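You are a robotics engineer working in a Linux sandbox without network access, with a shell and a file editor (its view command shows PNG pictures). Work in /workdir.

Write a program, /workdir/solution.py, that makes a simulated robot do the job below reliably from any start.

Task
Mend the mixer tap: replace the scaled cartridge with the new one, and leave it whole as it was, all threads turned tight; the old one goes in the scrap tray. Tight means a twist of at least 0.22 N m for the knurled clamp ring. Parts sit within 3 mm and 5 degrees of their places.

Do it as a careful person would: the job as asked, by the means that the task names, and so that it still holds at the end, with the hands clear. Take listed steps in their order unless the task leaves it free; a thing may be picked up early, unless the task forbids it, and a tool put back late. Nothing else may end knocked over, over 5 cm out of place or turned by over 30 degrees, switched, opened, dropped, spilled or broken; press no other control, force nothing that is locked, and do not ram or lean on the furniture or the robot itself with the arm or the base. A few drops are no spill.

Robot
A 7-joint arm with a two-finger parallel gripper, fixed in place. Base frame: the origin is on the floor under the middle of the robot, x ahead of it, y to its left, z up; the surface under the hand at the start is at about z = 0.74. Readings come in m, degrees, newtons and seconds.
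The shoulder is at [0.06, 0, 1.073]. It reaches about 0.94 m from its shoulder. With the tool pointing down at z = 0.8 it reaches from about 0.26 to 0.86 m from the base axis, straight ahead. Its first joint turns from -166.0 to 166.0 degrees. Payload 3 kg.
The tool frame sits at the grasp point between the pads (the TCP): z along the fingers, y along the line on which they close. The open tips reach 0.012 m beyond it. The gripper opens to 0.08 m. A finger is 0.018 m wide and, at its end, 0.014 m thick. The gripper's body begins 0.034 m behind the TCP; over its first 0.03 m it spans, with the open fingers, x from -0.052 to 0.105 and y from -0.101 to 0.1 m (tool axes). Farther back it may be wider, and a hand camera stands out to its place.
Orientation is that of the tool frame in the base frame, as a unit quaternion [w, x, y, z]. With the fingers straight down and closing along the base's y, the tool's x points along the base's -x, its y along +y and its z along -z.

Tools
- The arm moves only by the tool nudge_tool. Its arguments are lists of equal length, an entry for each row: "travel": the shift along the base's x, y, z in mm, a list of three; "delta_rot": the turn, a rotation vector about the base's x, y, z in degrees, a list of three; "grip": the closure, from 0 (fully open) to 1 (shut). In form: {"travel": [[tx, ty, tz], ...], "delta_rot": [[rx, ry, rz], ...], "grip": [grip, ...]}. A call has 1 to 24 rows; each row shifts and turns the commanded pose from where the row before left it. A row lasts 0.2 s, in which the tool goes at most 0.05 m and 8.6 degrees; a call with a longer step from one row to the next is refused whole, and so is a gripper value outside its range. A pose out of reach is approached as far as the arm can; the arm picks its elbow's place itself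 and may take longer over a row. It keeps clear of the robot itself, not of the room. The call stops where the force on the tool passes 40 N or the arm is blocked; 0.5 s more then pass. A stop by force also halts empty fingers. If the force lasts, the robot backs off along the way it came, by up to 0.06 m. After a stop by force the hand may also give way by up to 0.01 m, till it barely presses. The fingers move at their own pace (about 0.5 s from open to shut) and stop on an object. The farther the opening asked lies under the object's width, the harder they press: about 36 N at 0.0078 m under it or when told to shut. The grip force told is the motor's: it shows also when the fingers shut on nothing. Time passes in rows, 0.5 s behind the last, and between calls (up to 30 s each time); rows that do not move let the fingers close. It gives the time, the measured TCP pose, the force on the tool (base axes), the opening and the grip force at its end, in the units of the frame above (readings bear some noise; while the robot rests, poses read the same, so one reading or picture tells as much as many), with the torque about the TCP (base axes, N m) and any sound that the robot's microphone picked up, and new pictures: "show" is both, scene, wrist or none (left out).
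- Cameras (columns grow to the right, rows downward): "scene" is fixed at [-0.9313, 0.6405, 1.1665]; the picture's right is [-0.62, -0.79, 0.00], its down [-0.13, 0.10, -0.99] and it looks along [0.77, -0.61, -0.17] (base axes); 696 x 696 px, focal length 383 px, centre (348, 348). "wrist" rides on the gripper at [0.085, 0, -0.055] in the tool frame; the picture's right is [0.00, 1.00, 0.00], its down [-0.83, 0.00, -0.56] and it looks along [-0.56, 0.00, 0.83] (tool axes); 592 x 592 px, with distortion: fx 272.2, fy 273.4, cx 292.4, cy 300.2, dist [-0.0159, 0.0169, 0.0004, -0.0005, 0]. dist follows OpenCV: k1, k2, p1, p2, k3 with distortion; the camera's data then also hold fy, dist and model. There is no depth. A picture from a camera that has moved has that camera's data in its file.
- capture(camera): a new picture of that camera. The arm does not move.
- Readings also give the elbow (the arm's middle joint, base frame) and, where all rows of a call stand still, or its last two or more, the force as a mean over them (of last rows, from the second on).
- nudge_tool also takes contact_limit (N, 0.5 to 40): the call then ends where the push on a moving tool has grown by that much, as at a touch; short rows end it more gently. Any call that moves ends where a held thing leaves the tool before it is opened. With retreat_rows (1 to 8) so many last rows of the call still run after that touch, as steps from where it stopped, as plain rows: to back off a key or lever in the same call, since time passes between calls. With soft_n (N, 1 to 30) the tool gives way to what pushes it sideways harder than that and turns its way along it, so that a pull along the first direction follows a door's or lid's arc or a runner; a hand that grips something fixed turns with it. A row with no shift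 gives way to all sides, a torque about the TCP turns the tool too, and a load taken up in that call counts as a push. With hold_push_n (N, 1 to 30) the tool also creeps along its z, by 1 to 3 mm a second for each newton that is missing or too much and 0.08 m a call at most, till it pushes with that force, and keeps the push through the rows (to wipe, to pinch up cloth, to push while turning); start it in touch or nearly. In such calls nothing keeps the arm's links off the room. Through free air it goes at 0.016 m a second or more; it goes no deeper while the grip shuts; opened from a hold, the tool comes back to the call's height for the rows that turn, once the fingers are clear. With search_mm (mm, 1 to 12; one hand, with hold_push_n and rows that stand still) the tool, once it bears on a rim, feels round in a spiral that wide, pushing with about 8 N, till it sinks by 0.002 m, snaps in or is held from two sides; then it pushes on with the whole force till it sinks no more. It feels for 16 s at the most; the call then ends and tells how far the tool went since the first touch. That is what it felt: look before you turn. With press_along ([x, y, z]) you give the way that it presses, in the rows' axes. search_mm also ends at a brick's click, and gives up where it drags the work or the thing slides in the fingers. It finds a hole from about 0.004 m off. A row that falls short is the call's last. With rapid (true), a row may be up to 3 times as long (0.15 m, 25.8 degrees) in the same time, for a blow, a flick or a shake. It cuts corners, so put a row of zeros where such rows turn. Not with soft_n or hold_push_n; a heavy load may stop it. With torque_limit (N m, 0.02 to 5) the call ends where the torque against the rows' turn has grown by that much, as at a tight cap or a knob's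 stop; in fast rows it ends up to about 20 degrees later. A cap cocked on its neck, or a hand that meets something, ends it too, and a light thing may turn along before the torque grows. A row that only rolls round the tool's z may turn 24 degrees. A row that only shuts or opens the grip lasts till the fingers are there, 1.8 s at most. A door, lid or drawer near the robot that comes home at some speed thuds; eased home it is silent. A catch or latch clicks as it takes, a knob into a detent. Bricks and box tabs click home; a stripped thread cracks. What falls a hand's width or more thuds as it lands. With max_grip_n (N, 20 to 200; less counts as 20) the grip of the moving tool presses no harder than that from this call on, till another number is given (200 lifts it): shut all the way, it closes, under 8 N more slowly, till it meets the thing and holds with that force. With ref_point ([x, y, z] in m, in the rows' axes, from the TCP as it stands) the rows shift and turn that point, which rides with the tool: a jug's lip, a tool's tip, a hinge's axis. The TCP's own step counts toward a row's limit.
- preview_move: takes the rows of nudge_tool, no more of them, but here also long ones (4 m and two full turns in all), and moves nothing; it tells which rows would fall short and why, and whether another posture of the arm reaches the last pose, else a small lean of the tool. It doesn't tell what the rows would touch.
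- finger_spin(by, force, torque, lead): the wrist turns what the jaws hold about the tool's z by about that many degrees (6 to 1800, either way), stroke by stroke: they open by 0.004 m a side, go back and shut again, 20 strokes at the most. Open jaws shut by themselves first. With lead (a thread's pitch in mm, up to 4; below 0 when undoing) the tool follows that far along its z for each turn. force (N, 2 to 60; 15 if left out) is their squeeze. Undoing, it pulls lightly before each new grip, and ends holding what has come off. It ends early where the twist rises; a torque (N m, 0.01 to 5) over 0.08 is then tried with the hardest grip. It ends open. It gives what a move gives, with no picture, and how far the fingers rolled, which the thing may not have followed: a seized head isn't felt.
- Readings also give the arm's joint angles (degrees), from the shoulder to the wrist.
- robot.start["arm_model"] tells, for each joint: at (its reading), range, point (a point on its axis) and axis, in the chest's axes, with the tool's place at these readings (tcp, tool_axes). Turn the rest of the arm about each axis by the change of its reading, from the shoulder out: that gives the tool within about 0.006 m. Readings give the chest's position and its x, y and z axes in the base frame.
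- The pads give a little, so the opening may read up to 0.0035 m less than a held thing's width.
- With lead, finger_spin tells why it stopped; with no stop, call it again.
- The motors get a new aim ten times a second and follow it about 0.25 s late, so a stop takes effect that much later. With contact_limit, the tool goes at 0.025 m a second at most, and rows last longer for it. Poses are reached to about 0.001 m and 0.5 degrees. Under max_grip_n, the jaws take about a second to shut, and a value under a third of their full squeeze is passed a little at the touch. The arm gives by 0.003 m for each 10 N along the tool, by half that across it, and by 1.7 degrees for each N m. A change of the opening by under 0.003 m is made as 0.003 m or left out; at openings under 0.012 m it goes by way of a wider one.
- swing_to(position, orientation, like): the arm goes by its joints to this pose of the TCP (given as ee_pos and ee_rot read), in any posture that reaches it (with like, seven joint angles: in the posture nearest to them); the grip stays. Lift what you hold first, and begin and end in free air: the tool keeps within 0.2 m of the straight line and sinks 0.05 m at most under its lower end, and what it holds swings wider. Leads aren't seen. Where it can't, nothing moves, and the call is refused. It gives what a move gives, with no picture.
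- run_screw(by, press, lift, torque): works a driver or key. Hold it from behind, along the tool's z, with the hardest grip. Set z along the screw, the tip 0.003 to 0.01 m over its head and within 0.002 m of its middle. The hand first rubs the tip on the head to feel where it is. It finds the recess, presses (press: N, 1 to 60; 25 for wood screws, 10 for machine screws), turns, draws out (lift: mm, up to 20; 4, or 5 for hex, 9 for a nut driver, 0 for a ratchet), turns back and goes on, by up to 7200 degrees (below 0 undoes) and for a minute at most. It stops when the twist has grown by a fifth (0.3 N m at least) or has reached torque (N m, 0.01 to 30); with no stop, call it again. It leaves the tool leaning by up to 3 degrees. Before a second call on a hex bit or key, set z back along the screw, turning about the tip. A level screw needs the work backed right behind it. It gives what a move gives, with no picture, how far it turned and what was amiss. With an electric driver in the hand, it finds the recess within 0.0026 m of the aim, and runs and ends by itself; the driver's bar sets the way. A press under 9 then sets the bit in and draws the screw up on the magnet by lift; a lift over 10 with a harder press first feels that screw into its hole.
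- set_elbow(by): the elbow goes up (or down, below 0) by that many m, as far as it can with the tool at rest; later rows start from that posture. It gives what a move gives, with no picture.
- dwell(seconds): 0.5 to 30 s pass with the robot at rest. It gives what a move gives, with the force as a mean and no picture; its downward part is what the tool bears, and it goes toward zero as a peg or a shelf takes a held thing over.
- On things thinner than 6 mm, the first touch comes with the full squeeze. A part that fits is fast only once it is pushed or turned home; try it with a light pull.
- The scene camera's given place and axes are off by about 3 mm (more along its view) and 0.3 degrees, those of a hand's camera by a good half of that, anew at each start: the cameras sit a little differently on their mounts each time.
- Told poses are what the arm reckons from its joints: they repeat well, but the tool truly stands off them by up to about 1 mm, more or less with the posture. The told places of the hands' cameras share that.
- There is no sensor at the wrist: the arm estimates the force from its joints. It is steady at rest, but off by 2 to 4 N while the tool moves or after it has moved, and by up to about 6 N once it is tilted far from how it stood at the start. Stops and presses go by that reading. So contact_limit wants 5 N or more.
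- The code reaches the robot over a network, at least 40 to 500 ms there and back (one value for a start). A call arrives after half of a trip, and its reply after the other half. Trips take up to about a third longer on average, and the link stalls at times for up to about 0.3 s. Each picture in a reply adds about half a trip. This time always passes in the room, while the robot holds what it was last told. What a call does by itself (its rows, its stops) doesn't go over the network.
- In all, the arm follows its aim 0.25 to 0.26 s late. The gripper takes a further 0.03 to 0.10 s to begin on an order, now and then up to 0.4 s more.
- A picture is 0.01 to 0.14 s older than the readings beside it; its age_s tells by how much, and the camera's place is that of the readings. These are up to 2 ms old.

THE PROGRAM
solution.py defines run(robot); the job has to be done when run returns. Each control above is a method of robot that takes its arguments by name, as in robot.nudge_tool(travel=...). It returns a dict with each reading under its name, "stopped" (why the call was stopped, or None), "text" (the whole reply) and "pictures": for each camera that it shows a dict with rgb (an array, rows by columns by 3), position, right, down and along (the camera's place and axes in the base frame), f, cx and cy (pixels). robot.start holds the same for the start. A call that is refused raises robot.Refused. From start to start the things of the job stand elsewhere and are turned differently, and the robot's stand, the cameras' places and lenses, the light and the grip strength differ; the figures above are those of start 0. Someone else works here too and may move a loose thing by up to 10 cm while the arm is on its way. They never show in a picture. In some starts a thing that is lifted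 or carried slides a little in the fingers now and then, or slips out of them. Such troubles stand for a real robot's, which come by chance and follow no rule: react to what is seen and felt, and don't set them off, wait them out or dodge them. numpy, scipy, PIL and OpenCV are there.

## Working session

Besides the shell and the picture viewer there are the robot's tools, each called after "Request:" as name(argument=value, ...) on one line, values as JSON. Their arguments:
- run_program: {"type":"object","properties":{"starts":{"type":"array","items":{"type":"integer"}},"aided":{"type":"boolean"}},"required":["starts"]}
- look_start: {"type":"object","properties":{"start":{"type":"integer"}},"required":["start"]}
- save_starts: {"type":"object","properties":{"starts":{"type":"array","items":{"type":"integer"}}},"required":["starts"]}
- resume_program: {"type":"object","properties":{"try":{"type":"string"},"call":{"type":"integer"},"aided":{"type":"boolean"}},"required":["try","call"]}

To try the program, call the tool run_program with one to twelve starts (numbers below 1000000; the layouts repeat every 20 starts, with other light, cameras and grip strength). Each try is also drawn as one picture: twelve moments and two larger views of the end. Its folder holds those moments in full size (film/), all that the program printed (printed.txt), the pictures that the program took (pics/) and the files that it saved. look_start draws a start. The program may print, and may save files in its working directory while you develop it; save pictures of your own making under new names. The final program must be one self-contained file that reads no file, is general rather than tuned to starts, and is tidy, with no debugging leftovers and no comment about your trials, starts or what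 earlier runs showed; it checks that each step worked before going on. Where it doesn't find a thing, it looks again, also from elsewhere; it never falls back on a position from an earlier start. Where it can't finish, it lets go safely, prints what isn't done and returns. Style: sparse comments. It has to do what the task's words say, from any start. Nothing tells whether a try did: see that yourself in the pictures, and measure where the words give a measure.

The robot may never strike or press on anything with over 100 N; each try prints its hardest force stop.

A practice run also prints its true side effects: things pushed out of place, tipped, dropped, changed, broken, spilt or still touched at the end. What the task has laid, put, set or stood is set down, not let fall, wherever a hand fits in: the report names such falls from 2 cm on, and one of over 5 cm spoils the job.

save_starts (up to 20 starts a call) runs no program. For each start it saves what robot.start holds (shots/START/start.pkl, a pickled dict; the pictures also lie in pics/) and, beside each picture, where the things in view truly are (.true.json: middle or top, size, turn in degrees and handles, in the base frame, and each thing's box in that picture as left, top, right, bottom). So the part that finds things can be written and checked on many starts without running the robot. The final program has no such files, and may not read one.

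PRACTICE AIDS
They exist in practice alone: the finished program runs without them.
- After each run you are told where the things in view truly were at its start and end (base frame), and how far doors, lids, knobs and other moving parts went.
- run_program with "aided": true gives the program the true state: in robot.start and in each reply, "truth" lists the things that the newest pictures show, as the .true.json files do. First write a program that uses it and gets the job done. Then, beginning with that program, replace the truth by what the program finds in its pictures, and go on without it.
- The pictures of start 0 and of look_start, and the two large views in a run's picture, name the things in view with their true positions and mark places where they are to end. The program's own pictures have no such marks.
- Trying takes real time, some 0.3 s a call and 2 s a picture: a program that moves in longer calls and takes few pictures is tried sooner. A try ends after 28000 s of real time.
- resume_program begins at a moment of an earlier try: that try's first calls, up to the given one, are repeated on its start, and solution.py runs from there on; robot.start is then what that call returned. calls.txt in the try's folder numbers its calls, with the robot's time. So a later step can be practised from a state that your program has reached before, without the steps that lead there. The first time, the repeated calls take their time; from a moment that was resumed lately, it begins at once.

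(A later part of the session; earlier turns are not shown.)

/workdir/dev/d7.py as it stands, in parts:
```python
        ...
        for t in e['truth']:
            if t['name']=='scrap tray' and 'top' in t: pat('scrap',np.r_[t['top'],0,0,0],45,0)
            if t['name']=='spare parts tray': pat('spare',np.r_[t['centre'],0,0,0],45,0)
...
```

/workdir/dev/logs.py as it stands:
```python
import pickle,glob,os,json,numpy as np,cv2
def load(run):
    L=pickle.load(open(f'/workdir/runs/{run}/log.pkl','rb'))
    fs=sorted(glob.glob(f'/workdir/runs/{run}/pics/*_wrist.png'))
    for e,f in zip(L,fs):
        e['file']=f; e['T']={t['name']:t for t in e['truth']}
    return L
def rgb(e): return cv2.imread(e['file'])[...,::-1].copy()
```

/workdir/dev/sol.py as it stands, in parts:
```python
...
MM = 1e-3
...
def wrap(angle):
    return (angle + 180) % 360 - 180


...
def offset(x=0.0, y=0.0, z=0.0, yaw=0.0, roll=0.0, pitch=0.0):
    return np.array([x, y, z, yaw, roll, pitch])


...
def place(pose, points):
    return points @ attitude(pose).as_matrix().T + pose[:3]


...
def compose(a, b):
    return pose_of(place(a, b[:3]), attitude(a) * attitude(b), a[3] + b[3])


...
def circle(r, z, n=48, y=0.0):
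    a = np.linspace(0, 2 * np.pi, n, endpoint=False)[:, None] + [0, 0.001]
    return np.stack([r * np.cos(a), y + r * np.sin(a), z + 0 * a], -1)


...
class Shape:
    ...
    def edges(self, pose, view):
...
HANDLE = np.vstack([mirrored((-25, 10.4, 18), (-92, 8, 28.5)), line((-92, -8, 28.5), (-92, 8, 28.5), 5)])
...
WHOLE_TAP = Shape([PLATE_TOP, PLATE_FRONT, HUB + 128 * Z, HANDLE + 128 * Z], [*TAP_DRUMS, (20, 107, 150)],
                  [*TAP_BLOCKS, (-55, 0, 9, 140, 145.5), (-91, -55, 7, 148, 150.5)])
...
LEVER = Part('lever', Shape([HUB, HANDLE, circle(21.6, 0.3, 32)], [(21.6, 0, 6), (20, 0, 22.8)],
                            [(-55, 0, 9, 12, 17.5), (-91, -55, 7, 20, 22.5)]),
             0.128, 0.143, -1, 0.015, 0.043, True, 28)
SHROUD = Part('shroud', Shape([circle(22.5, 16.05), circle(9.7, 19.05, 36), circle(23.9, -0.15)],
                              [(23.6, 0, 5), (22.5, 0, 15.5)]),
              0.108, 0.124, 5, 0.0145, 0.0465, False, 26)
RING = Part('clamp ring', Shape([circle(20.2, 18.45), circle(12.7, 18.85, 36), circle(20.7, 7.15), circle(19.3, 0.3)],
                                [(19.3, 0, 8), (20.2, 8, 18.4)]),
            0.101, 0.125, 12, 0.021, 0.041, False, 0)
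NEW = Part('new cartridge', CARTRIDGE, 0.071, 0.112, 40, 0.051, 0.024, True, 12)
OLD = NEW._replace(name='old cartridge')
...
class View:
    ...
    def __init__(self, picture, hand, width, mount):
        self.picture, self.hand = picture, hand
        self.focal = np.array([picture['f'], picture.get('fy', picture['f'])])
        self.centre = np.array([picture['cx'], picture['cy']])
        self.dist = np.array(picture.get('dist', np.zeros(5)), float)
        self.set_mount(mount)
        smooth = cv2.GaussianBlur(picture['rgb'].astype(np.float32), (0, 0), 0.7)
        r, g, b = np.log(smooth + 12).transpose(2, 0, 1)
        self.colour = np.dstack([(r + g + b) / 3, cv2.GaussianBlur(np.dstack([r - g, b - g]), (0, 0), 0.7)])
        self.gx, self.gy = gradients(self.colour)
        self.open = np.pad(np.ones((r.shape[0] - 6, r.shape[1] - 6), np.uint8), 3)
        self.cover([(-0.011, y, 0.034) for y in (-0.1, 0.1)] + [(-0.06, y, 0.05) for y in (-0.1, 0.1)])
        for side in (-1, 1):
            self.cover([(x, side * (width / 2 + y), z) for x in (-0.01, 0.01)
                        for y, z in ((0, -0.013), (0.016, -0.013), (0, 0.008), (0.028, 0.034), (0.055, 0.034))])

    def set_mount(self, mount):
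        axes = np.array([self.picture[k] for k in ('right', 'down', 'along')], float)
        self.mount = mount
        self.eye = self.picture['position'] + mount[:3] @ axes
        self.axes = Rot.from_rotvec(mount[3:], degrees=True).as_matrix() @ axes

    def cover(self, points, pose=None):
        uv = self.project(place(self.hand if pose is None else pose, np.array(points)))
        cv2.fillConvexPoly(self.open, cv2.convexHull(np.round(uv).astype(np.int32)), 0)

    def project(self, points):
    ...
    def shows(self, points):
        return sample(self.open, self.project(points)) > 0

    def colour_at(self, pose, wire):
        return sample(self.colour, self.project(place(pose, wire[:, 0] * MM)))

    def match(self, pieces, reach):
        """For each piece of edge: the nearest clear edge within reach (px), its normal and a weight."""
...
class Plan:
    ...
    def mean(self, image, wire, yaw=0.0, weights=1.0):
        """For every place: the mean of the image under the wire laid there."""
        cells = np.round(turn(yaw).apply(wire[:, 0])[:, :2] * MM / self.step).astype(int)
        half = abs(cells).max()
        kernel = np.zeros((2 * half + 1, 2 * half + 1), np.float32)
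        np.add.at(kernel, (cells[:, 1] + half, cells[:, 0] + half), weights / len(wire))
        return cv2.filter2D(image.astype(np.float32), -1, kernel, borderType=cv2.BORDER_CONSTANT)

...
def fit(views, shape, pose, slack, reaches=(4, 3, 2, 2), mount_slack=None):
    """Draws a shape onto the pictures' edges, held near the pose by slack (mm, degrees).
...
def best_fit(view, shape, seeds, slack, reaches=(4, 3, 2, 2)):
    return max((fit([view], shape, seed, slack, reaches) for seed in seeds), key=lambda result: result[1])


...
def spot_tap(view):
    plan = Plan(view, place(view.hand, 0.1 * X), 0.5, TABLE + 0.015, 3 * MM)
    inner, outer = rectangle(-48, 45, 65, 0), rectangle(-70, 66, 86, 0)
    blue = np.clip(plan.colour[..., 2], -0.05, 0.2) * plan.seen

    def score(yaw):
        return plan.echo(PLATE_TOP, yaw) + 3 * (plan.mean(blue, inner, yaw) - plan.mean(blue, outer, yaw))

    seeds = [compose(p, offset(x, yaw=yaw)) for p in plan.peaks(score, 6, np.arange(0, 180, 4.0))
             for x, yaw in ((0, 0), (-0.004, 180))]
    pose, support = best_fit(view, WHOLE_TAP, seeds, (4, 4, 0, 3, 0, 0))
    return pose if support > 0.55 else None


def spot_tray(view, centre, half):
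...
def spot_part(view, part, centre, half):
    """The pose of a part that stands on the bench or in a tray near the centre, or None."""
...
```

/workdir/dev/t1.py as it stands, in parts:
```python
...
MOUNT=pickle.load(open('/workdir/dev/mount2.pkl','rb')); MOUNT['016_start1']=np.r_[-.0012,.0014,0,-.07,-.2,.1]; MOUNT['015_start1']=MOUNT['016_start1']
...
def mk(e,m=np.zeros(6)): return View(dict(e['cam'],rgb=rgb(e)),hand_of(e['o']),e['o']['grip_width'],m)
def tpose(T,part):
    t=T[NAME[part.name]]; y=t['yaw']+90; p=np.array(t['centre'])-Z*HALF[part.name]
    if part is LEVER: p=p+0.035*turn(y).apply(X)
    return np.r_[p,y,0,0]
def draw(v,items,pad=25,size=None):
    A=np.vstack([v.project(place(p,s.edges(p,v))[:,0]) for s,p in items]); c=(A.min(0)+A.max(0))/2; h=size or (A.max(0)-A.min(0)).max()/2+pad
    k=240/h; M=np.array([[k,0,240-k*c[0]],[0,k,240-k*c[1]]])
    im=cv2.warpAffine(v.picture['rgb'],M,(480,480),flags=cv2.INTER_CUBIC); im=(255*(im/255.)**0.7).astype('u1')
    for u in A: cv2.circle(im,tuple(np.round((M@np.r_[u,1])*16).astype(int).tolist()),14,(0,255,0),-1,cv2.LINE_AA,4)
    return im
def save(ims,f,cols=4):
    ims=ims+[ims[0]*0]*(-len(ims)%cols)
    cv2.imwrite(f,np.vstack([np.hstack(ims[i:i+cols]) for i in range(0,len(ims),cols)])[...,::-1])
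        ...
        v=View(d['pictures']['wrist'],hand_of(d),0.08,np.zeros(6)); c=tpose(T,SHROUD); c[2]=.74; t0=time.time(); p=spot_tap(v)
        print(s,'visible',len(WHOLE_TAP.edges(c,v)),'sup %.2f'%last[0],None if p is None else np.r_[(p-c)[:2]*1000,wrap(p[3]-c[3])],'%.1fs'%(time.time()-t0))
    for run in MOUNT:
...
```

```bash
cd /workdir; python3 - <<'E'
import sys; sys.path.insert(0,'dev')
from logs import *
L=load('017_start3')
for i,e in enumerate(L): print(i,e['tag'],end=' | ')
print(); print(L[5]['cam']); print(L[5]['o'].keys())
E
cat dev/mont.py; cat dev/pick.py; cat runs/017_start3/printed.txt | head -120
```

```text
0 start | 1 overview | 2 overview left | 3 overview right | 4 calib | 5 calib | 6 calib | 7 calib | 8 calib | 9 on tap lever | 10 seated lever | 11 lifted lever | 12 low lever | 13 parked lever | 14 on tap shroud | 15 seated shroud | 16 lifted shroud | 17 low shroud | 18 parked shroud | 19 on tap ring | 20 unscrew | 21 unscrew | 22 unscrew | 23 unscrew | 24 lifted ring | 25 low ring | 26 parked ring | 27 overview right | 28 on tap old | 29 seated old | 30 lifted old | 31 low old | 32 parked old | 33 far new | 34 approach new | 35 approach new | 36 picked new | 37 up new | 38 over new | 39 align new | 40 align new | 41 aligned new | 42 home new | 43 fitted new | 44 far ring | 45 approach ring | 46 approach ring | 47 picked ring | 48 up ring | 49 over ring | 50 align ring | 51 align ring | 52 aligned ring | 53 home ring | 54 screw | 55 screw | 56 screw | 57 screw | 58 screw | 59 fitted ring | 60 far shroud | 61 approach shroud | 62 approach shroud | 63 approach shroud | 64 picked shroud | 65 lost shroud | 66 lost shroud | 
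{'position': array([0.5931, 0.1887, 1.0556]), 'right': array([-0.7072,  0.707 , -0.0017]), 'down': array([0.5833, 0.585 , 0.5635]), 'along': array([ 0.3993,  0.3976, -0.8261]), 'f': 272.2, 'cx': 292.4, 'cy': 300.2, 'fy': 273.4, 'dist': array([-0.0159,  0.0169,  0.0004, -0.0005,  0.    ]), 'model': 'radial', 'age_s': 0.125}
dict_keys(['stopped', 'time', 'ee_pos', 'ee_rot', 'wrist_force', 'torque', 'grip_width', 'grasp_force', 'joint angles', 'elbow', "joints allow a turn about the tool's z of", 'chest position', 'chest axes'])
import sys
from PIL import Image, ImageDraw
# mont.py out cols scale crop(l,t,r,b|-) files...
out, cols, sc, crop = sys.argv[1], int(sys.argv[2]), float(sys.argv[3]), sys.argv[4]
ims=[]
for f in sys.argv[5:]:
    im=Image.open(f).convert('RGB')
    if crop!='-': im=im.crop(tuple(map(int,crop.split(','))))
    im=im.resize((int(im.width*sc),int(im.height*sc)),Image.BICUBIC)
    ImageDraw.Draw(im).text((2,2),'/'.join(f.split('/')[-3::2]),fill=(255,255,0))
    ims.append(im)
w,h=ims[0].size
W=Image.new('RGB',(w*cols,h*((len(ims)+cols-1)//cols)))
for i,im in enumerate(ims): W.paste(im,(w*(i%cols),h*(i//cols)))
W.save(out)
import sys; sys.path.insert(0,'/workdir/dev')
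from logs import *
# pick.py runs(,) tags(,)  -> files
out=[]
for r in sys.argv[1].split(','):
    L=load(r)
    for t in sys.argv[2].split(','):
        n=-1
        if '#' in t: t,n=t.split('#'); n=int(n)
        m=[e['file'] for e in L if e['tag']==t]
        out.append(m[n] if m else L[0]['file'])
print(' '.join(out))
   hand lever seated t=29 [ -1.5  -0.1 -15.3] dyaw -0 tilt 0 w 0.0431 42.4
  ! 30.2 None pop
   hand lever lifted t=31 [ -1.3   0.1 -15.2] dyaw -0 tilt 0 w 0.0431 42.1
   hand lever low t=35 [ -1.3   0.1 -15.3] dyaw -0 tilt 0 w 0.0431 42.5
set lever t=38 [0.6029 0.0163 0.7557] yaw 105.1 F [0.3, -0.5, 2.6] w 0.0431 gf 41.9
   hand shroud seated t=47 [ -1.   -0.3 -11.7] dyaw -0 tilt 0 w 0.0465 41.9
  ! 49.1 None pop
   hand shroud lifted t=50 [ -0.8  -0.4 -11.3] dyaw -0 tilt 0 w 0.0465 41.4
   hand shroud low t=53 [ -1.2  -0.5 -12.3] dyaw -0 tilt 0 w 0.0465 42.0
set shroud t=56 [0.5177 0.101  0.7522] yaw 45.0 F [-0.7, 0.6, 3.3] w 0.0465 gf 41.5
   undo [-0.14, 0.0, -0.01, -0.07, -0.01, -0.04]
   stroke 280.0 ring (array([0.652 , 0.249 , 0.8425]), -35.0, 0) rose 0.0 -2.1 [4.4, 1.6, -10.3] 0.0415
   stroke 560.0 ring (array([0.652 , 0.249 , 0.8435]), 246.0, 0) rose 0.0 -1.2 [3.4, 2.6, -11.5] 0.0406
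   stroke 840.0 ring (array([0.652 , 0.249 , 0.8445]), 166.0, 0) rose 0.0 0.7 [3.8, 0.9, -9.2] 0.0409
   stroke 1120.0 ring (array([0.652 , 0.249 , 0.8455]), 86.0, 0) rose 5.5 -2.6 [0.3, 0.6, -2.5] 0.0415
   hand ring lifted t=117 [  0.6   0.5 -20.9] dyaw -105 tilt 0 w 0.0415 41.4
   hand ring low t=123 [ -0.1  -0.6 -21.1] dyaw -105 tilt 0 w 0.0415 42.1
set ring t=126 [0.447  0.1716 0.761 ] yaw 44.6 F [-1.0, -0.6, 3.2] w 0.0415 gf 41.7
   hand old seated t=137 [ -2.3   0.1 -49.9] dyaw -0 tilt 0 w 0.0239 42.4
   hand old lifted t=140 [ -1.8   0.4 -51. ] dyaw -8 tilt 0 w 0.0236 42.2
   hand old low t=144 [ -2.2  -0.4 -50.8] dyaw -7 tilt 0 w 0.0236 42.2
set old t=147 [0.7804 0.0384 0.7942] yaw 3.4 F [-1.9, -0.1, 3.3] w 0.0236 gf 42.2
   hand new picked t=162 [  1.   -0.2 -47.2] dyaw 0 tilt 1 w 0.0242 42.0
   hand new up t=164 [  0.4   0.4 -46.9] dyaw 0 tilt 1 w 0.0242 42.3
   hand new over t=168 [  0.7  -0.  -46.4] dyaw -0 tilt 1 w 0.0242 42.0
   hand new aligned t=170 [  0.4   0.2 -47.2] dyaw 0 tilt 1 w 0.0242 42.3
in new rest 2.1 t=176 [0.6509 0.248  0.8603] yaw 44.9 F [-0.3, -2.3, 7.0] w 0.0242 gf 41.5
push new rest 2.1 t=180 [0.6509 0.248  0.8603] yaw 44.9 F [0.7, -0.2, 10.3] w 0.0239 gf 42.2
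   hand new home t=182 [  0.5  -0.2 -46.3] dyaw 0 tilt 1 w 0.0239 41.7
   => new (array([0.651, 0.248, 0.811]), 45.0, 0)
   hand ring picked t=193 [ -0.8  -0.  -20.7] dyaw -105 tilt 0 w 0.0415 42.3
   hand ring up t=195 [ -1.6  -0.4 -21.3] dyaw -105 tilt 0 w 0.0415 41.7
   hand ring over t=197 [ -1.6  -0.1 -21.6] dyaw -105 tilt 0 w 0.0415 41.6
   hand ring aligned t=199 [ -1.1  -0.9 -21.3] dyaw -105 tilt 0 w 0.0415 42.1
in ring rest 0.2 t=204 [0.6525 0.2497 0.867 ] yaw 45.0 F [-4.3, 2.1, 6.3] w 0.0415 gf 41.6
   hand ring home t=204 [ -0.8  -0.1 -21.5] dyaw -104 tilt 0 w 0.0415 41.6
   stroke 134 ring (array([0.652 , 0.249 , 0.8445]), 167.0, 0) [0.6521 0.2486 0.8667] [-0.9, 0.4, 3.1] 0.14
   stroke 415 ring (array([0.652 , 0.249 , 0.8435]), 247.0, 0) [0.6522 0.2505 0.8627] [-3.2, -1.3, 0.3] -0.05
   stroke 696 ring (array([0.652 , 0.249 , 0.8425]), -31.0, 0) [0.6524 0.2495 0.8611] [-4.4, -0.7, 2.2] -0.04
   stroke 976 ring (array([0.653 , 0.249 , 0.8415]), 50.0, 0) [0.6525 0.2497 0.8602] [-6.5, -1.7, 5.9] -0.08
  ! 250.7 stopped in row 2: the torque grew by the amount asked; the commanded pose is now the measured one None
   stroke 976 ring (array([0.653 , 0.249 , 0.8415]), 49.0, 0) [0.6531 0.249  0.8583] [-1.2, -0.1, 0.6] 0.2
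   free [0.05, -0.02, -0.04, -0.02, 0.0, -0.05, 0.02, 0.04] -0.0025
   tight [-0.02, 0.08, 0.09, 0.0, 0.04, 0.02, 0.09, 0.04, -0.04, -0.07] 0.023
   => ring (array([0.653 , 0.249 , 0.8415]), 5.0, 0)
MOVED shroud [0.517  0.1    0.7395] (array([0.513 , 0.117 , 0.7405]), 45.0, 0)
MOVED shroud [0.513  0.117  0.7405] (array([0.502 , 0.175 , 0.7395]), 45.0, 0)
   hand shroud picked t=283 [ 34.9  50.  -14.5] dyaw -1 tilt 0 w 0.0 32.7
LOST {'name': 'mixer shroud', 'centre': [0.503, 0.178, 0.749], 'size': [0.047, 0.047, 0.019], 'yaw': -46.0, 'tilt': 0, 'foot_top_z': [0.74, 0.759]}
{'name': 'mixer shroud', 'centre': [0.503, 0.178, 0.749], 'size': [0.047, 0.047, 0.019], 'yaw': -46.0, 'tilt': 0, 'foot_top_z': [0.74, 0.759]}
FAILED lost
                                                                                                                                                                                                                                                                                                                                                                                                                                                                                                                                                                                                                                                                                                                                                                                                                                                                                                                                                                                                                                                                                                                                                                                                                                                                                                                                                                                                                                                                                                                                                                                                                                                                                                                                  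                                                                                                                                                                                                                                                                                                                                                                                                                                                                                                                                                                                                                                                                                                                                                                                                                                                                                                                                                                                                                                                                                                                                                                                                                                                                                                                                                                                      
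```

View /tmp/a.png

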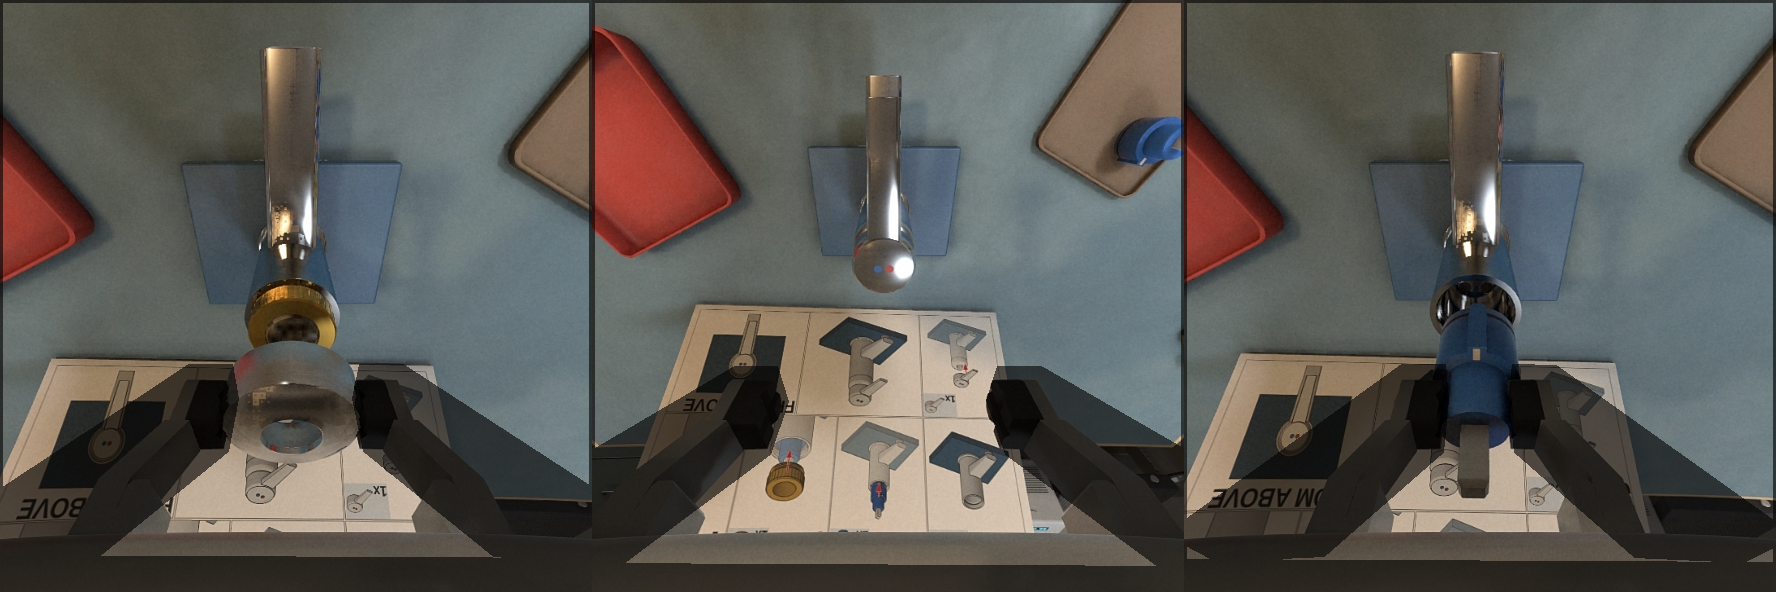

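```bash
cd /workdir; python3 - <<'E'
import re
s=open('dev/sol.py').read()
old=s[s.index("        self.cover([(-0.011, y, 0.034)"):s.index("    def set_mount")]
new='''        self.open[int(self.project(place(hand, np.array([-0.012, 0, 0.034])))[1]) - 2:] = 0
        pad = ((0, -0.012), (0.015, -0.012), (0, 0.008), (0.015, 0.008))
        link = ((0.008, 0.008), (0.015, -0.012), (0.012, 0.034), (0.034, 0.034))
        for side, outline in itertools.product((-1, 1), (pad, link)):
            self.cover([(x, side * (width / 2 + y), z) for x in (-0.008, 0.009) for y, z in outline])

'''
s=s.replace(old,new)
open('dev/sol.py','w').write(s)
E
cat > dev/t2.py <<'E'
from t1 import *
L=load('017_start3')
vs=[mk(L[i],MOUNT['017_start3']) for i in (16,5,38)]
cv2.imwrite('/tmp/a.png',np.hstack([(x.picture['rgb']*0.6+np.array([100,0,0])*(1-x.open[...,None])).astype('u1') for x in vs])[...,::-1])
E
cd dev && python3 t2.py
```

```text
(no output)
```

View /tmp/a.png

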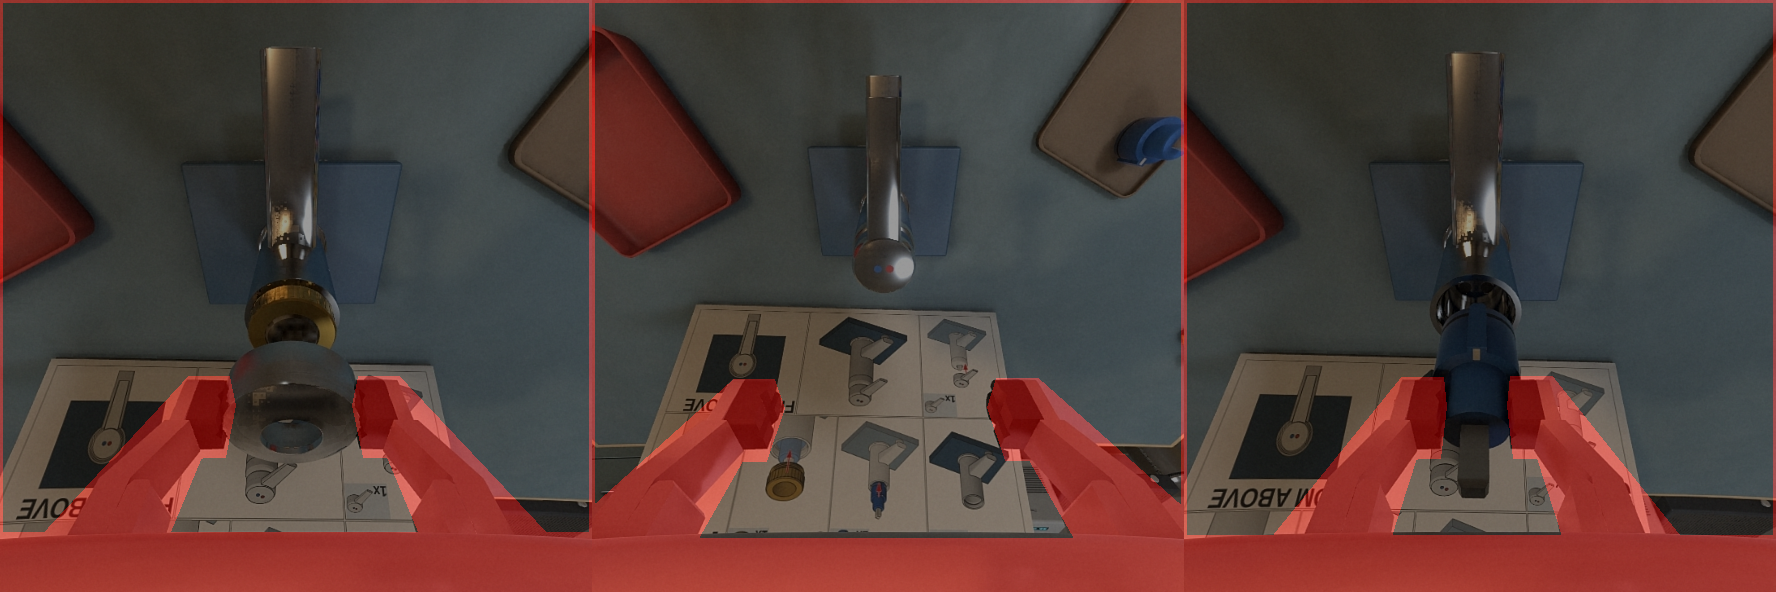

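```bash
cd /workdir; python3 - <<'E'
s=open('dev/sol.py').read()
s=s.replace("np.array([-0.012, 0, 0.034])))[1]) - 2:]","np.array([-0.012, 0, 0.033])))[1]) - 3:]")
s=s.replace("pad = ((0, -0.012), (0.015, -0.012), (0, 0.008), (0.015, 0.008))","pad = ((-0.001, -0.012), (0.015, -0.012), (-0.001, 0.007), (0.015, 0.007))")
s=s.replace('''             for x, yaw in ((0, 0), (-0.004, 180))]
    pose, support = best_fit(view, WHOLE_TAP, seeds, (4, 4, 0, 3, 0, 0))
    return pose if support > 0.55 else None
''','''             for x, yaw in ((0, 0), (-0.004, 180))]
    seeds = [seed for seed in seeds if len(WHOLE_TAP.edges(seed, view)) > 160]
    pose, support = best_fit(view, WHOLE_TAP, seeds, (4, 4, 0, 3, 0, 0))
    return pose if support > 0.55 else None
''')
s=s.replace('''    return max((fit([view], shape, seed, slack, reaches) for seed in seeds), key=lambda result: result[1])''','''    results = [fit([view], shape, seed, slack, reaches) for seed in seeds]
    return max(results, key=lambda result: result[1], default=(None, 0.0))''')
open('dev/sol.py','w').write(s)
E
cd dev; python3 t1.py
```

```text
0 visible 158 sup 0.51 None 1.4s
1 visible 0 sup 0.36 None 1.4s
2 visible 65 sup 0.00 None 1.3s
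3 visible 132 sup 0.30 None 1.4s
4 visible 60 sup 0.52 None 1.4s
5 visible 192 sup 0.76 [ 1.53 -0.85 -0.14] 1.4s
6 visible 185 sup 0.71 [-0.92 -2.58 -0.24] 1.4s
7 visible 174 sup 0.62 [-1.88 -2.15 -3.48] 1.3s
8 visible 177 sup 0.63 [-4.82  7.16  0.41] 1.3s
9 visible 181 sup 0.66 [3.41 2.5  0.44] 1.4s
10 visible 184 sup 0.67 [0.05 0.99 0.57] 1.3s
11 visible 121 sup 0.31 None 1.3s
12 visible 188 sup 0.71 [-3.18 -0.26  0.9 ] 1.3s
13 visible 186 sup 0.61 [-8.58  5.65  0.5 ] 1.4s
14 visible 197 sup 0.69 [-0.14 -4.68 -0.21] 1.4s
15 visible 82 sup 0.33 None 1.4s
16 visible 194 sup 0.74 [-0.6  -2.6  -0.13] 1.4s
17 visible 197 sup 0.73 [-0.16 -1.9  -0.34] 1.4s
18 visible 186 sup 0.69 [-1.51 -0.71  0.55] 1.4s
19 visible 197 sup 0.73 [-2.18 -0.19 -0.05] 1.4s
017_start3 overview visible 197 sup 0.81 [2.15 1.29 0.28]
017_start3 overview left visible 178 sup 0.71 [3.75 0.74 0.33]
017_start3 overview right visible 163 sup 0.79 [ 1.68  0.83 -0.04]
017_start5 overview visible 196 sup 0.77 [ 0.57 -0.92  0.23]
017_start5 overview left visible 178 sup 0.77 [ 0.53 -1.18 -0.03]
017_start5 overview right visible 158 sup 0.37 None
017_start9 overview visible 196 sup 0.73 [ 0.9  -0.07  0.03]
017_start9 overview left visible 177 sup 0.63 [ 1.8  -1.48 -0.31]
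017_start9 overview right visible 148 sup 0.33 None
017_start12 overview visible 196 sup 0.80 [-2.95 -1.14  0.04]
017_start12 overview left visible 178 sup 0.72 [-2.66  0.03  0.78]
017_start12 overview right visible 171 sup 0.72 [-2.82 -1.61 -0.03]
016_start1 overview visible 196 sup 0.78 [-1.51 -2.3   0.02]
016_start1 overview left visible 178 sup 0.69 [-3.15 -3.1   0.18]
016_start1 overview right visible 164 sup 0.59 [-0.24 -2.02 -0.11]
015_start1 overview visible 196 sup 0.79 [-1.74 -2.42 -0.1 ]
015_start1 overview left visible 178 sup 0.70 [-3.03 -3.08  0.15]
015_start1 overview right visible 170 sup 0.60 [-0.29 -2.08 -0.15]
```

```bash
cd /workdir/dev; cat > t3.py <<'E'
from t1 import *
import sol
bf=sol.fit; last=[0]
def bf2(*a,**k):
    r=bf(*a,**k); last[0]=r[1]; return r
sol.fit=bf2
P=dict(lever=LEVER,shroud=SHROUD,ring=RING,new=NEW,old=OLD)
for run in MOUNT:
    L=load(run); c=tpose(L[1]['T'],SHROUD); c[2]=.74; T={}
    for i,e in enumerate(L):
        T.update(e['T'])
        if e['tag'] in('overview','overview right') :
            v=mk(e,MOUNT[run]); t0=time.time(); p=spot_tray(v,c,0.45); t=T['scrap tray']
            print(run,i,e['tag'],'tray sup %.2f'%last[0],None if p is None else np.r_[(p[:2]-t['centre'][:2])*1000,wrap(2*(p[3]-t['yaw']))/2],'%.1fs'%(time.time()-t0))
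        k=e['tag'].split()
        ks=[]
        if e['tag'] in ('overview','overview left'): ks=[('new',0.45)]
        if k[0] in('far','approach','parked') and k[1]!='old': ks=[(k[1],0.16 if k[0]=='far' else 0.12)]
        for kk,half in ks:
            part=P[kk]; v=mk(e,MOUNT[run]); tp=tpose(T,part); t0=time.time()
            p=spot_part(v,part,c if half>0.3 else tp+[0.03,0.02,0,0,0,0],half)
            print(run,i,e['tag'],kk,len(part.shape.edges(tp,v)),None if p is None else np.r_[(p-tp)[:3]*1000,wrap(p[3]-tp[3])*part.keyed],'' if p is None else 'sup %.2f'%bf([v],part.shape,p,(1,1,1,1,0,0),(2,))[1],'%.1fs'%(time.time()-t0))
E
python3 t3.py
```

```text
017_start3 1 overview tray sup 0.95 [ -1.68  -1.43 -89.7 ] 0.8s
017_start3 1 overview new 192 [-0.44  1.05 -2.45 -2.01] sup 0.75 0.5s
017_start3 2 overview left new 178 [ -1.94  -2.78   5.76 157.25] sup 0.64 0.5s
017_start3 3 overview right tray sup 0.96 [ -1.05  -1.91 -89.77] 0.9s
017_start3 13 parked lever lever 111 [ 0.7   0.19 -0.37 -0.52] sup 0.79 0.2s
017_start3 18 parked shroud shroud 107 [-0.28 -0.24  0.42 -0.  ] sup 0.81 0.1s
017_start3 26 parked ring ring 130 [ 0.99 -0.08 -0.89  0.  ] sup 0.85 0.1s
017_start3 27 overview right tray sup 0.78 [  0.76  -0.96 -89.87] 0.9s
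017_start3 33 far new new 194 [-0.1  -1.35  2.95 -0.54] sup 0.76 0.4s
017_start3 34 approach new new 200 [-0.12 -0.79  2.31 -1.2 ] sup 0.75 0.4s
017_start3 35 approach new new 194 [-1.16 -1.07 -0.89 -1.  ] sup 0.71 0.4s
017_start3 44 far ring ring 116 [1.55 0.05 3.62 0.  ] sup 0.84 0.1s
017_start3 45 approach ring ring 128 [ 0.29 -0.44 -1.16  0.  ] sup 0.73 0.1s
017_start3 46 approach ring ring 130 [ 0.87 -0.14 -0.67  0.  ] sup 0.84 0.1s
017_start3 60 far shroud shroud 117 [-0.17  0.3  -2.03 -0.  ] sup 0.83 0.1s
017_start3 61 approach shroud shroud 109 [ 0.59  0.13 -1.26 -0.  ] sup 0.79 0.1s
017_start3 62 approach shroud shroud 108 [  3.28 -14.17  -1.05  -0.  ] sup 0.84 0.1s
017_start3 63 approach shroud shroud 102 [-0.05  0.18  0.26 -0.  ] sup 0.76 0.1s
017_start5 1 overview tray sup 0.98 [ -0.44   1.46 -89.81] 0.9s
017_start5 1 overview new 187 [ 2.16 -1.39 -1.93  7.54] sup 0.74 0.6s
017_start5 2 overview left new 187 [-1.31 -1.95  2.66 -0.58] sup 0.77 0.6s
017_start5 3 overview right tray sup 0.74 [  0.48   4.61 -89.96] 0.9s
017_start5 13 parked lever lever 111 [ 0.12 -0.61 -0.18  0.16] sup 0.78 0.2s
017_start5 18 parked shroud shroud 107 [ 0.72 -0.1   0.38  0.  ] sup 0.83 0.1s
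017_start5 26 parked ring ring 130 [ 0.45 -0.54 -0.5   0.  ] sup 0.86 0.1s
017_start5 27 overview right tray sup 0.74 [  1.21   4.67 -89.94] 1.0s
017_start5 33 far new new 172 [ 0.14 -1.83  0.35 92.27] sup 0.69 0.4s
017_start5 34 approach new new 200 [ 0.27 -0.35  2.97  0.65] sup 0.74 0.4s
017_start5 35 approach new new 197 [ 0.06 -1.22  0.42 -0.12] sup 0.76 0.4s
017_start5 44 far ring ring 117 [ 0.17 -1.39  4.38  0.  ] sup 0.85 0.1s
017_start5 45 approach ring ring 127 [ 1.09 -1.05 -1.92  0.  ] sup 0.78 0.1s
017_start5 46 approach ring ring 129 [ 0.47 -0.66 -0.41  0.  ] sup 0.85 0.1s
017_start5 60 far shroud shroud 117 [ 1.06  0.02 -1.99  0.  ] sup 0.84 0.1s
017_start5 61 approach shroud shroud 110 [0.5  0.01 1.74 0.  ] sup 0.73 0.1s
017_start5 62 approach shroud shroud 107 [ 0.38 -0.01  0.65  0.  ] sup 0.84 0.1s
017_start5 72 far lever lever 111 [  0.03  -1.37  -4.06 -12.71] sup 0.67 0.2s
017_start5 73 approach lever lever 111 [ 0.49 -0.64 -0.37  0.63] sup 0.77 0.2s
017_start5 74 approach lever lever 111 [ 0.09 -0.59 -0.21  0.17] sup 0.76 0.2sTraceback (most recent call last):
  File "/workdir/dev/t3.py", line 14, in <module>
    print(run,i,e['tag'],'tray sup %.2f'%last[0],None if p is None else np.r_[(p[:2]-t['centre'][:2])*1000,wrap(2*(p[3]-t['yaw']))/2],'%.1fs'%(time.time()-t0))
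                                                                                     ~^^^^^^^^^^
KeyError: 'centre'
```

```bash
cd /workdir/dev; sed -i "s/T.update(e\['T'\])/T.update({k:t for k,t in e['T'].items() if 'centre' in t})/; s/wrap(2\*(p\[3\]-t\['yaw'\]))\/2/wrap(2*(p[3]-t['yaw']-90))\/2/" t3.py; python3 t3.py | grep -v "start3\|start5" | cut -c1-120
```

```text
Traceback (most recent call last):
  File "/workdir/dev/t3.py", line 13, in <module>
    v=mk(e,MOUNT[run]); t0=time.time(); p=spot_tray(v,c,0.45); t=T['scrap tray']
                                                                 ~^^^^^^^^^^^^^^
KeyError: 'scrap tray'
```

```bash
cd /workdir/dev; python3 - <<'E'
from t1 import *
for run in MOUNT:
    L=load(run); print(run,[e['T'].get('scrap tray') for e in L[1:4]])
E
```

```text
017_start3 [{'name': 'scrap tray', 'centre': [0.8, 0.04, 0.755], 'size': [0.16, 0.14, 0.03], 'yaw': -21.0, 'tilt': 0, 'foot_top_z': [0.74, 0.77]}, {'name': 'scrap tray', 'top': [0.8, 0.04, 0.744], 'size': [0.148, 0.128], 'yaw': -21.0}, {'name': 'scrap tray', 'centre': [0.8, 0.04, 0.755], 'size': [0.16, 0.14, 0.03], 'yaw': -21.0, 'tilt': 0, 'foot_top_z': [0.74, 0.77]}]
017_start5 [{'name': 'scrap tray', 'centre': [0.004, -0.722, 0.755], 'size': [0.16, 0.14, 0.03], 'yaw': -110.0, 'tilt': 0, 'foot_top_z': [0.74, 0.77]}, None, {'name': 'scrap tray', 'centre': [0.004, -0.722, 0.755], 'size': [0.16, 0.14, 0.03], 'yaw': -110.0, 'tilt': 0, 'foot_top_z': [0.74, 0.77]}]
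017_start9 [{'name': 'scrap tray', 'top': [0.937, 0.015, 0.744], 'size': [0.148, 0.128], 'yaw': -42.0}, {'name': 'scrap tray', 'top': [0.937, 0.015, 0.744], 'size': [0.148, 0.128], 'yaw': -42.0}, {'name': 'scrap tray', 'centre': [0.937, 0.015, 0.755], 'size': [0.16, 0.14, 0.03], 'yaw': -42.0, 'tilt': 0, 'foot_top_z': [0.74, 0.77]}]
017_start12 [{'name': 'scrap tray', 'centre': [0.871, 0.081, 0.755], 'size': [0.16, 0.14, 0.03], 'yaw': -29.0, 'tilt': 0, 'foot_top_z': [0.74, 0.77]}, {'name': 'scrap tray', 'top': [0.871, 0.081, 0.744], 'size': [0.148, 0.128], 'yaw': -29.0}, {'name': 'scrap tray', 'centre': [0.871, 0.081, 0.755], 'size': [0.16, 0.14, 0.03], 'yaw': -29.0, 'tilt': 0, 'foot_top_z': [0.74, 0.77]}]
016_start1 [{'name': 'scrap tray', 'centre': [0.506, 0.678, 0.755], 'size': [0.16, 0.14, 0.03], 'yaw': -25.0, 'tilt': 0, 'foot_top_z': [0.74, 0.77]}, {'name': 'scrap tray', 'top': [0.506, 0.678, 0.744], 'size': [0.148, 0.128], 'yaw': -25.0}, {'name': 'scrap tray', 'centre': [0.506, 0.678, 0.755], 'size': [0.16, 0.14, 0.03], 'yaw': -25.0, 'tilt': 0, 'foot_top_z': [0.74, 0.77]}]
015_start1 [{'name': 'scrap tray', 'centre': [0.506, 0.678, 0.755], 'size': [0.16, 0.14, 0.03], 'yaw': -25.0, 'tilt': 0, 'foot_top_z': [0.74, 0.77]}, {'name': 'scrap tray', 'top': [0.506, 0.678, 0.744], 'size': [0.148, 0.128], 'yaw': -25.0}, {'name': 'scrap tray', 'centre': [0.506, 0.678, 0.755], 'size': [0.16, 0.14, 0.03], 'yaw': -25.0, 'tilt': 0, 'foot_top_z': [0.74, 0.77]}]
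```

```bash
cd /workdir/dev; sed -i "s/if 'centre' in t})/if 'centre' in t or k=='scrap tray'})/; s/t\['centre'\]\[:2\]/t.get('centre',t.get('top'))[:2]/" t3.py; python3 t3.py | grep -v "start3\|start5" | cut -c1-120
```

```text
017_start9 1 overview tray sup 0.83 [-1.52 -0.9  -0.29] 0.9s
017_start9 1 overview new 193 [ 1.2   2.39 -2.35  1.67] sup 0.73 0.5s
017_start9 2 overview left new 192 [ 2.54 -0.44  0.7   0.22] sup 0.72 0.5s
017_start9 3 overview right tray sup 0.70 [-0.62 -0.86 -0.29] 0.8s
017_start9 13 parked lever lever 111 [ 0.24  0.6  -0.11 -0.48] sup 0.73 0.1s
017_start9 18 parked shroud shroud 107 [ 0.67 -0.42  0.45 -0.  ] sup 0.78 0.1s
017_start9 26 parked ring ring 130 [ 0.74  0.34 -0.2   0.  ] sup 0.76 0.1s
017_start9 27 overview right tray sup 0.73 [-0.22 -0.87 -0.43] 0.9s
017_start9 33 far new new 193 [ 2.48  0.55 -0.72 -0.2 ] sup 0.74 0.4s
017_start9 34 approach new new 201 [ 1.37 -0.05  2.48  0.22] sup 0.71 0.4s
017_start9 35 approach new new 197 [ 2.35  0.63 -0.66  0.88] sup 0.69 0.4s
017_start9 44 far ring ring 115 [1.51 0.11 2.84 0.  ] sup 0.78 0.1s
017_start9 45 approach ring ring 127 [ 2.55  1.78 -4.59  0.  ] sup 0.70 0.1s
017_start9 46 approach ring ring 130 [ 0.73  0.42 -0.34  0.  ] sup 0.76 0.1s
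017_start9 61 far shroud shroud 117 [ 0.76 -0.06 -2.38 -0.  ] sup 0.79 0.1s
017_start9 62 approach shroud shroud 109 [ 1.05 -0.4   0.01 -0.  ] sup 0.71 0.1s
017_start9 63 approach shroud shroud 107 [ 0.6  -0.45  0.5  -0.  ] sup 0.78 0.1s
017_start9 73 far lever lever 109 None  0.2s
017_start9 74 approach lever lever 111 [ 0.04  0.27  0.19 -1.21] sup 0.68 0.1s
017_start9 75 approach lever lever 111 [ 0.37  0.25  0.26 -0.42] sup 0.71 0.1s
017_start12 1 overview tray sup 0.83 [-2.25 -1.13 -0.29] 0.8s
017_start12 1 overview new 180 [ -0.85  -0.98  -0.46 128.05] sup 0.60 0.5s
017_start12 2 overview left new 165 [ -0.76  -1.77   1.46 137.4 ] sup 0.61 0.5s
017_start12 3 overview right tray sup 0.64 [-5.69  1.59 -0.31] 0.9s
017_start12 13 parked lever lever 111 [-1.07 -0.15  0.29  0.02] sup 0.75 0.2s
017_start12 18 parked shroud shroud 107 [-0.91  0.15  0.81 -0.  ] sup 0.84 0.1s
017_start12 26 parked ring ring 130 [-1.   -0.29 -0.05  0.  ] sup 0.81 0.1s
017_start12 27 overview right tray sup 0.66 [-5.52  1.46 -0.26] 0.8s
017_start12 33 far new new 186 [-0.37 -3.05  3.21  0.43] sup 0.76 0.4s
017_start12 34 approach new new 200 [-0.43 -0.32  3.09  0.04] sup 0.75 0.4s
017_start12 35 approach new new 197 [-0.74 -1.1  -0.04  0.07] sup 0.69 0.4s
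017_start12 44 far ring ring 116 [ 0.18 -1.08  5.54  0.  ] sup 0.77 0.1s
017_start12 45 approach ring ring 128 [ 0.31  0.65 -2.91  0.  ] sup 0.74 0.1s
017_start12 46 approach ring ring 130 [-1.36 -0.49  0.15  0.  ] sup 0.80 0.1s
017_start12 59 far shroud shroud 118 [-0.54  0.36 -0.39 -0.  ] sup 0.81 0.1s
017_start12 60 approach shroud shroud 109 [-0.62  0.27  1.11 -0.  ] sup 0.73 0.1s
017_start12 61 approach shroud shroud 107 [-0.88  0.08  0.72 -0.  ] sup 0.82 0.1s
017_start12 71 far lever lever 113 None  0.1s
017_start12 72 approach lever lever 111 [-0.89  0.2   0.05  0.55] sup 0.71 0.1s
017_start12 73 approach lever lever 111 [-1.05  0.32  0.02  0.11] sup 0.74 0.1s
016_start1 1 overview tray sup 0.87 [-3.61 -2.23  0.47] 0.8s
016_start1 1 overview new 193 [ 1.46 -1.47  2.47 -1.31] sup 0.76 0.5s
016_start1 2 overview left new 200 [-0.23 -3.63  8.63  0.31] sup 0.67 0.5s
016_start1 3 overview right tray sup 0.85 [-1.61 -2.31  0.66] 0.8s
016_start1 13 parked lever lever 111 [-1.26  0.1  -1.99  0.22] sup 0.73 0.1s
016_start1 18 parked shroud shroud 107 [-1.95 -0.37 -0.95 -0.  ] sup 0.83 0.1s
016_start1 26 parked ring ring 130 [-1.78  0.3  -1.84  0.  ] sup 0.80 0.1s
016_start1 27 overview right tray sup 0.85 [-1.63 -2.42  0.7 ] 0.9s
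015_start1 1 overview tray sup 0.86 [-3.77 -2.24  0.61] 0.8s
015_start1 1 overview new 193 [ 1.21 -1.64  2.44 -1.19] sup 0.72 0.5s
015_start1 2 overview left new 200 [-0.32 -2.91  6.79  0.69] sup 0.68 0.5s
015_start1 3 overview right tray sup 0.84 [-1.82 -2.4   0.72] 0.8s
015_start1 13 parked lever lever 111 [-1.75 -0.18 -1.59  0.2 ] sup 0.74 0.1s
015_start1 18 parked shroud shroud 107 [-1.61  0.3  -0.98 -0.  ] sup 0.80 0.1s
```

```bash
cd /workdir/dev; cat > t4.py <<'E'
from t1 import *
ims=[]
for run in MOUNT:
    L=load(run); T={}
    for i,e in enumerate(L):
        T.update({k:t for k,t in e['T'].items() if 'centre' in t})
        if e['tag'] in('far lever','parked lever','overview') or (e['tag']=='overview right' and i>10):
            v=mk(e,MOUNT[run]); tp=tpose(T,LEVER)
            if len(LEVER.shape.edges(tp,v))<60: continue
            p,s=fit([v],LEVER.shape,tp,(2,2,1,2,0,0))
            red, blue = (np.median(v.colour_at(p, circle(1, 24.5, 8, y)), 0) for y in (4, -4))
            yaws=np.arange(0,360,2.)
            sc=[]
            for y in yaws:
                q=compose(p,offset(yaw=y)); pcs=place(q,HANDLE*MM); ok=v.shows(pcs[:,0])
                sc.append((v.match(pcs,1)[2]*ok).mean())
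            sc=np.array(sc); far=abs(wrap(yaws))>12
            print(run,e['tag'],'%.2f'%s,red-blue,'best yaw',wrap(yaws[sc.argmax()]),'%.2f other %.2f'%(sc.max(),sc[far].max()))
            if e['tag']=='far lever' or e['tag']=='overview right': ims.append(draw(v,[(LEVER.shape,p)]))
save(ims[:8],'/tmp/a.png')
E
python3 t4.py
```

```text
017_start3 overview 0.75 [ 0.    0.56 -0.24] best yaw 0.0 0.95 other 0.49
017_start3 parked lever 0.79 [-0.27  0.92 -0.31] best yaw 0.0 0.85 other 0.29
017_start3 overview right 0.73 [-0.16  0.53 -0.36] best yaw 0.0 0.67 other 0.17
017_start5 overview 0.75 [ 0.01  0.48 -0.24] best yaw 0.0 0.89 other 0.42
017_start5 parked lever 0.78 [-0.29  0.73 -0.25] best yaw 0.0 0.91 other 0.25
017_start5 overview right 0.76 [-0.18  0.63 -0.41] best yaw 0.0 0.70 other 0.20
017_start5 far lever 0.72 [ 0.07  0.2  -0.3 ] best yaw 0.0 0.72 other 0.32
017_start9 overview 0.68 [-0.01  0.46 -0.27] best yaw 0.0 0.88 other 0.43
017_start9 parked lever 0.72 [-0.29  0.9  -0.31] best yaw 0.0 0.80 other 0.23
017_start9 overview right 0.72 [-0.15  0.54 -0.36] best yaw 0.0 0.53 other 0.21
017_start9 far lever 0.67 [ 0.03  0.19 -0.23] best yaw 0.0 0.47 other 0.26
017_start12 overview 0.73 [ 0.02  0.51 -0.24] best yaw 0.0 0.85 other 0.55
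017_start12 parked lever 0.75 [-0.25  0.89 -0.31] best yaw 0.0 0.86 other 0.21
017_start12 overview right 0.72 [-0.16  0.51 -0.36] best yaw -2.0 0.54 other 0.14
017_start12 far lever 0.66 [ 0.07  0.11 -0.2 ] best yaw -2.0 0.56 other 0.23
016_start1 overview 0.71 [ 0.    0.45 -0.23] best yaw 0.0 0.88 other 0.56
016_start1 parked lever 0.74 [-0.28  0.83 -0.28] best yaw 0.0 0.84 other 0.15
016_start1 overview right 0.70 [-0.18  0.42 -0.31] best yaw -2.0 0.54 other 0.19
015_start1 overview 0.73 [ 0.    0.41 -0.21] best yaw 0.0 0.92 other 0.56
015_start1 parked lever 0.74 [-0.3   0.83 -0.3 ] best yaw 0.0 0.87 other 0.14
```

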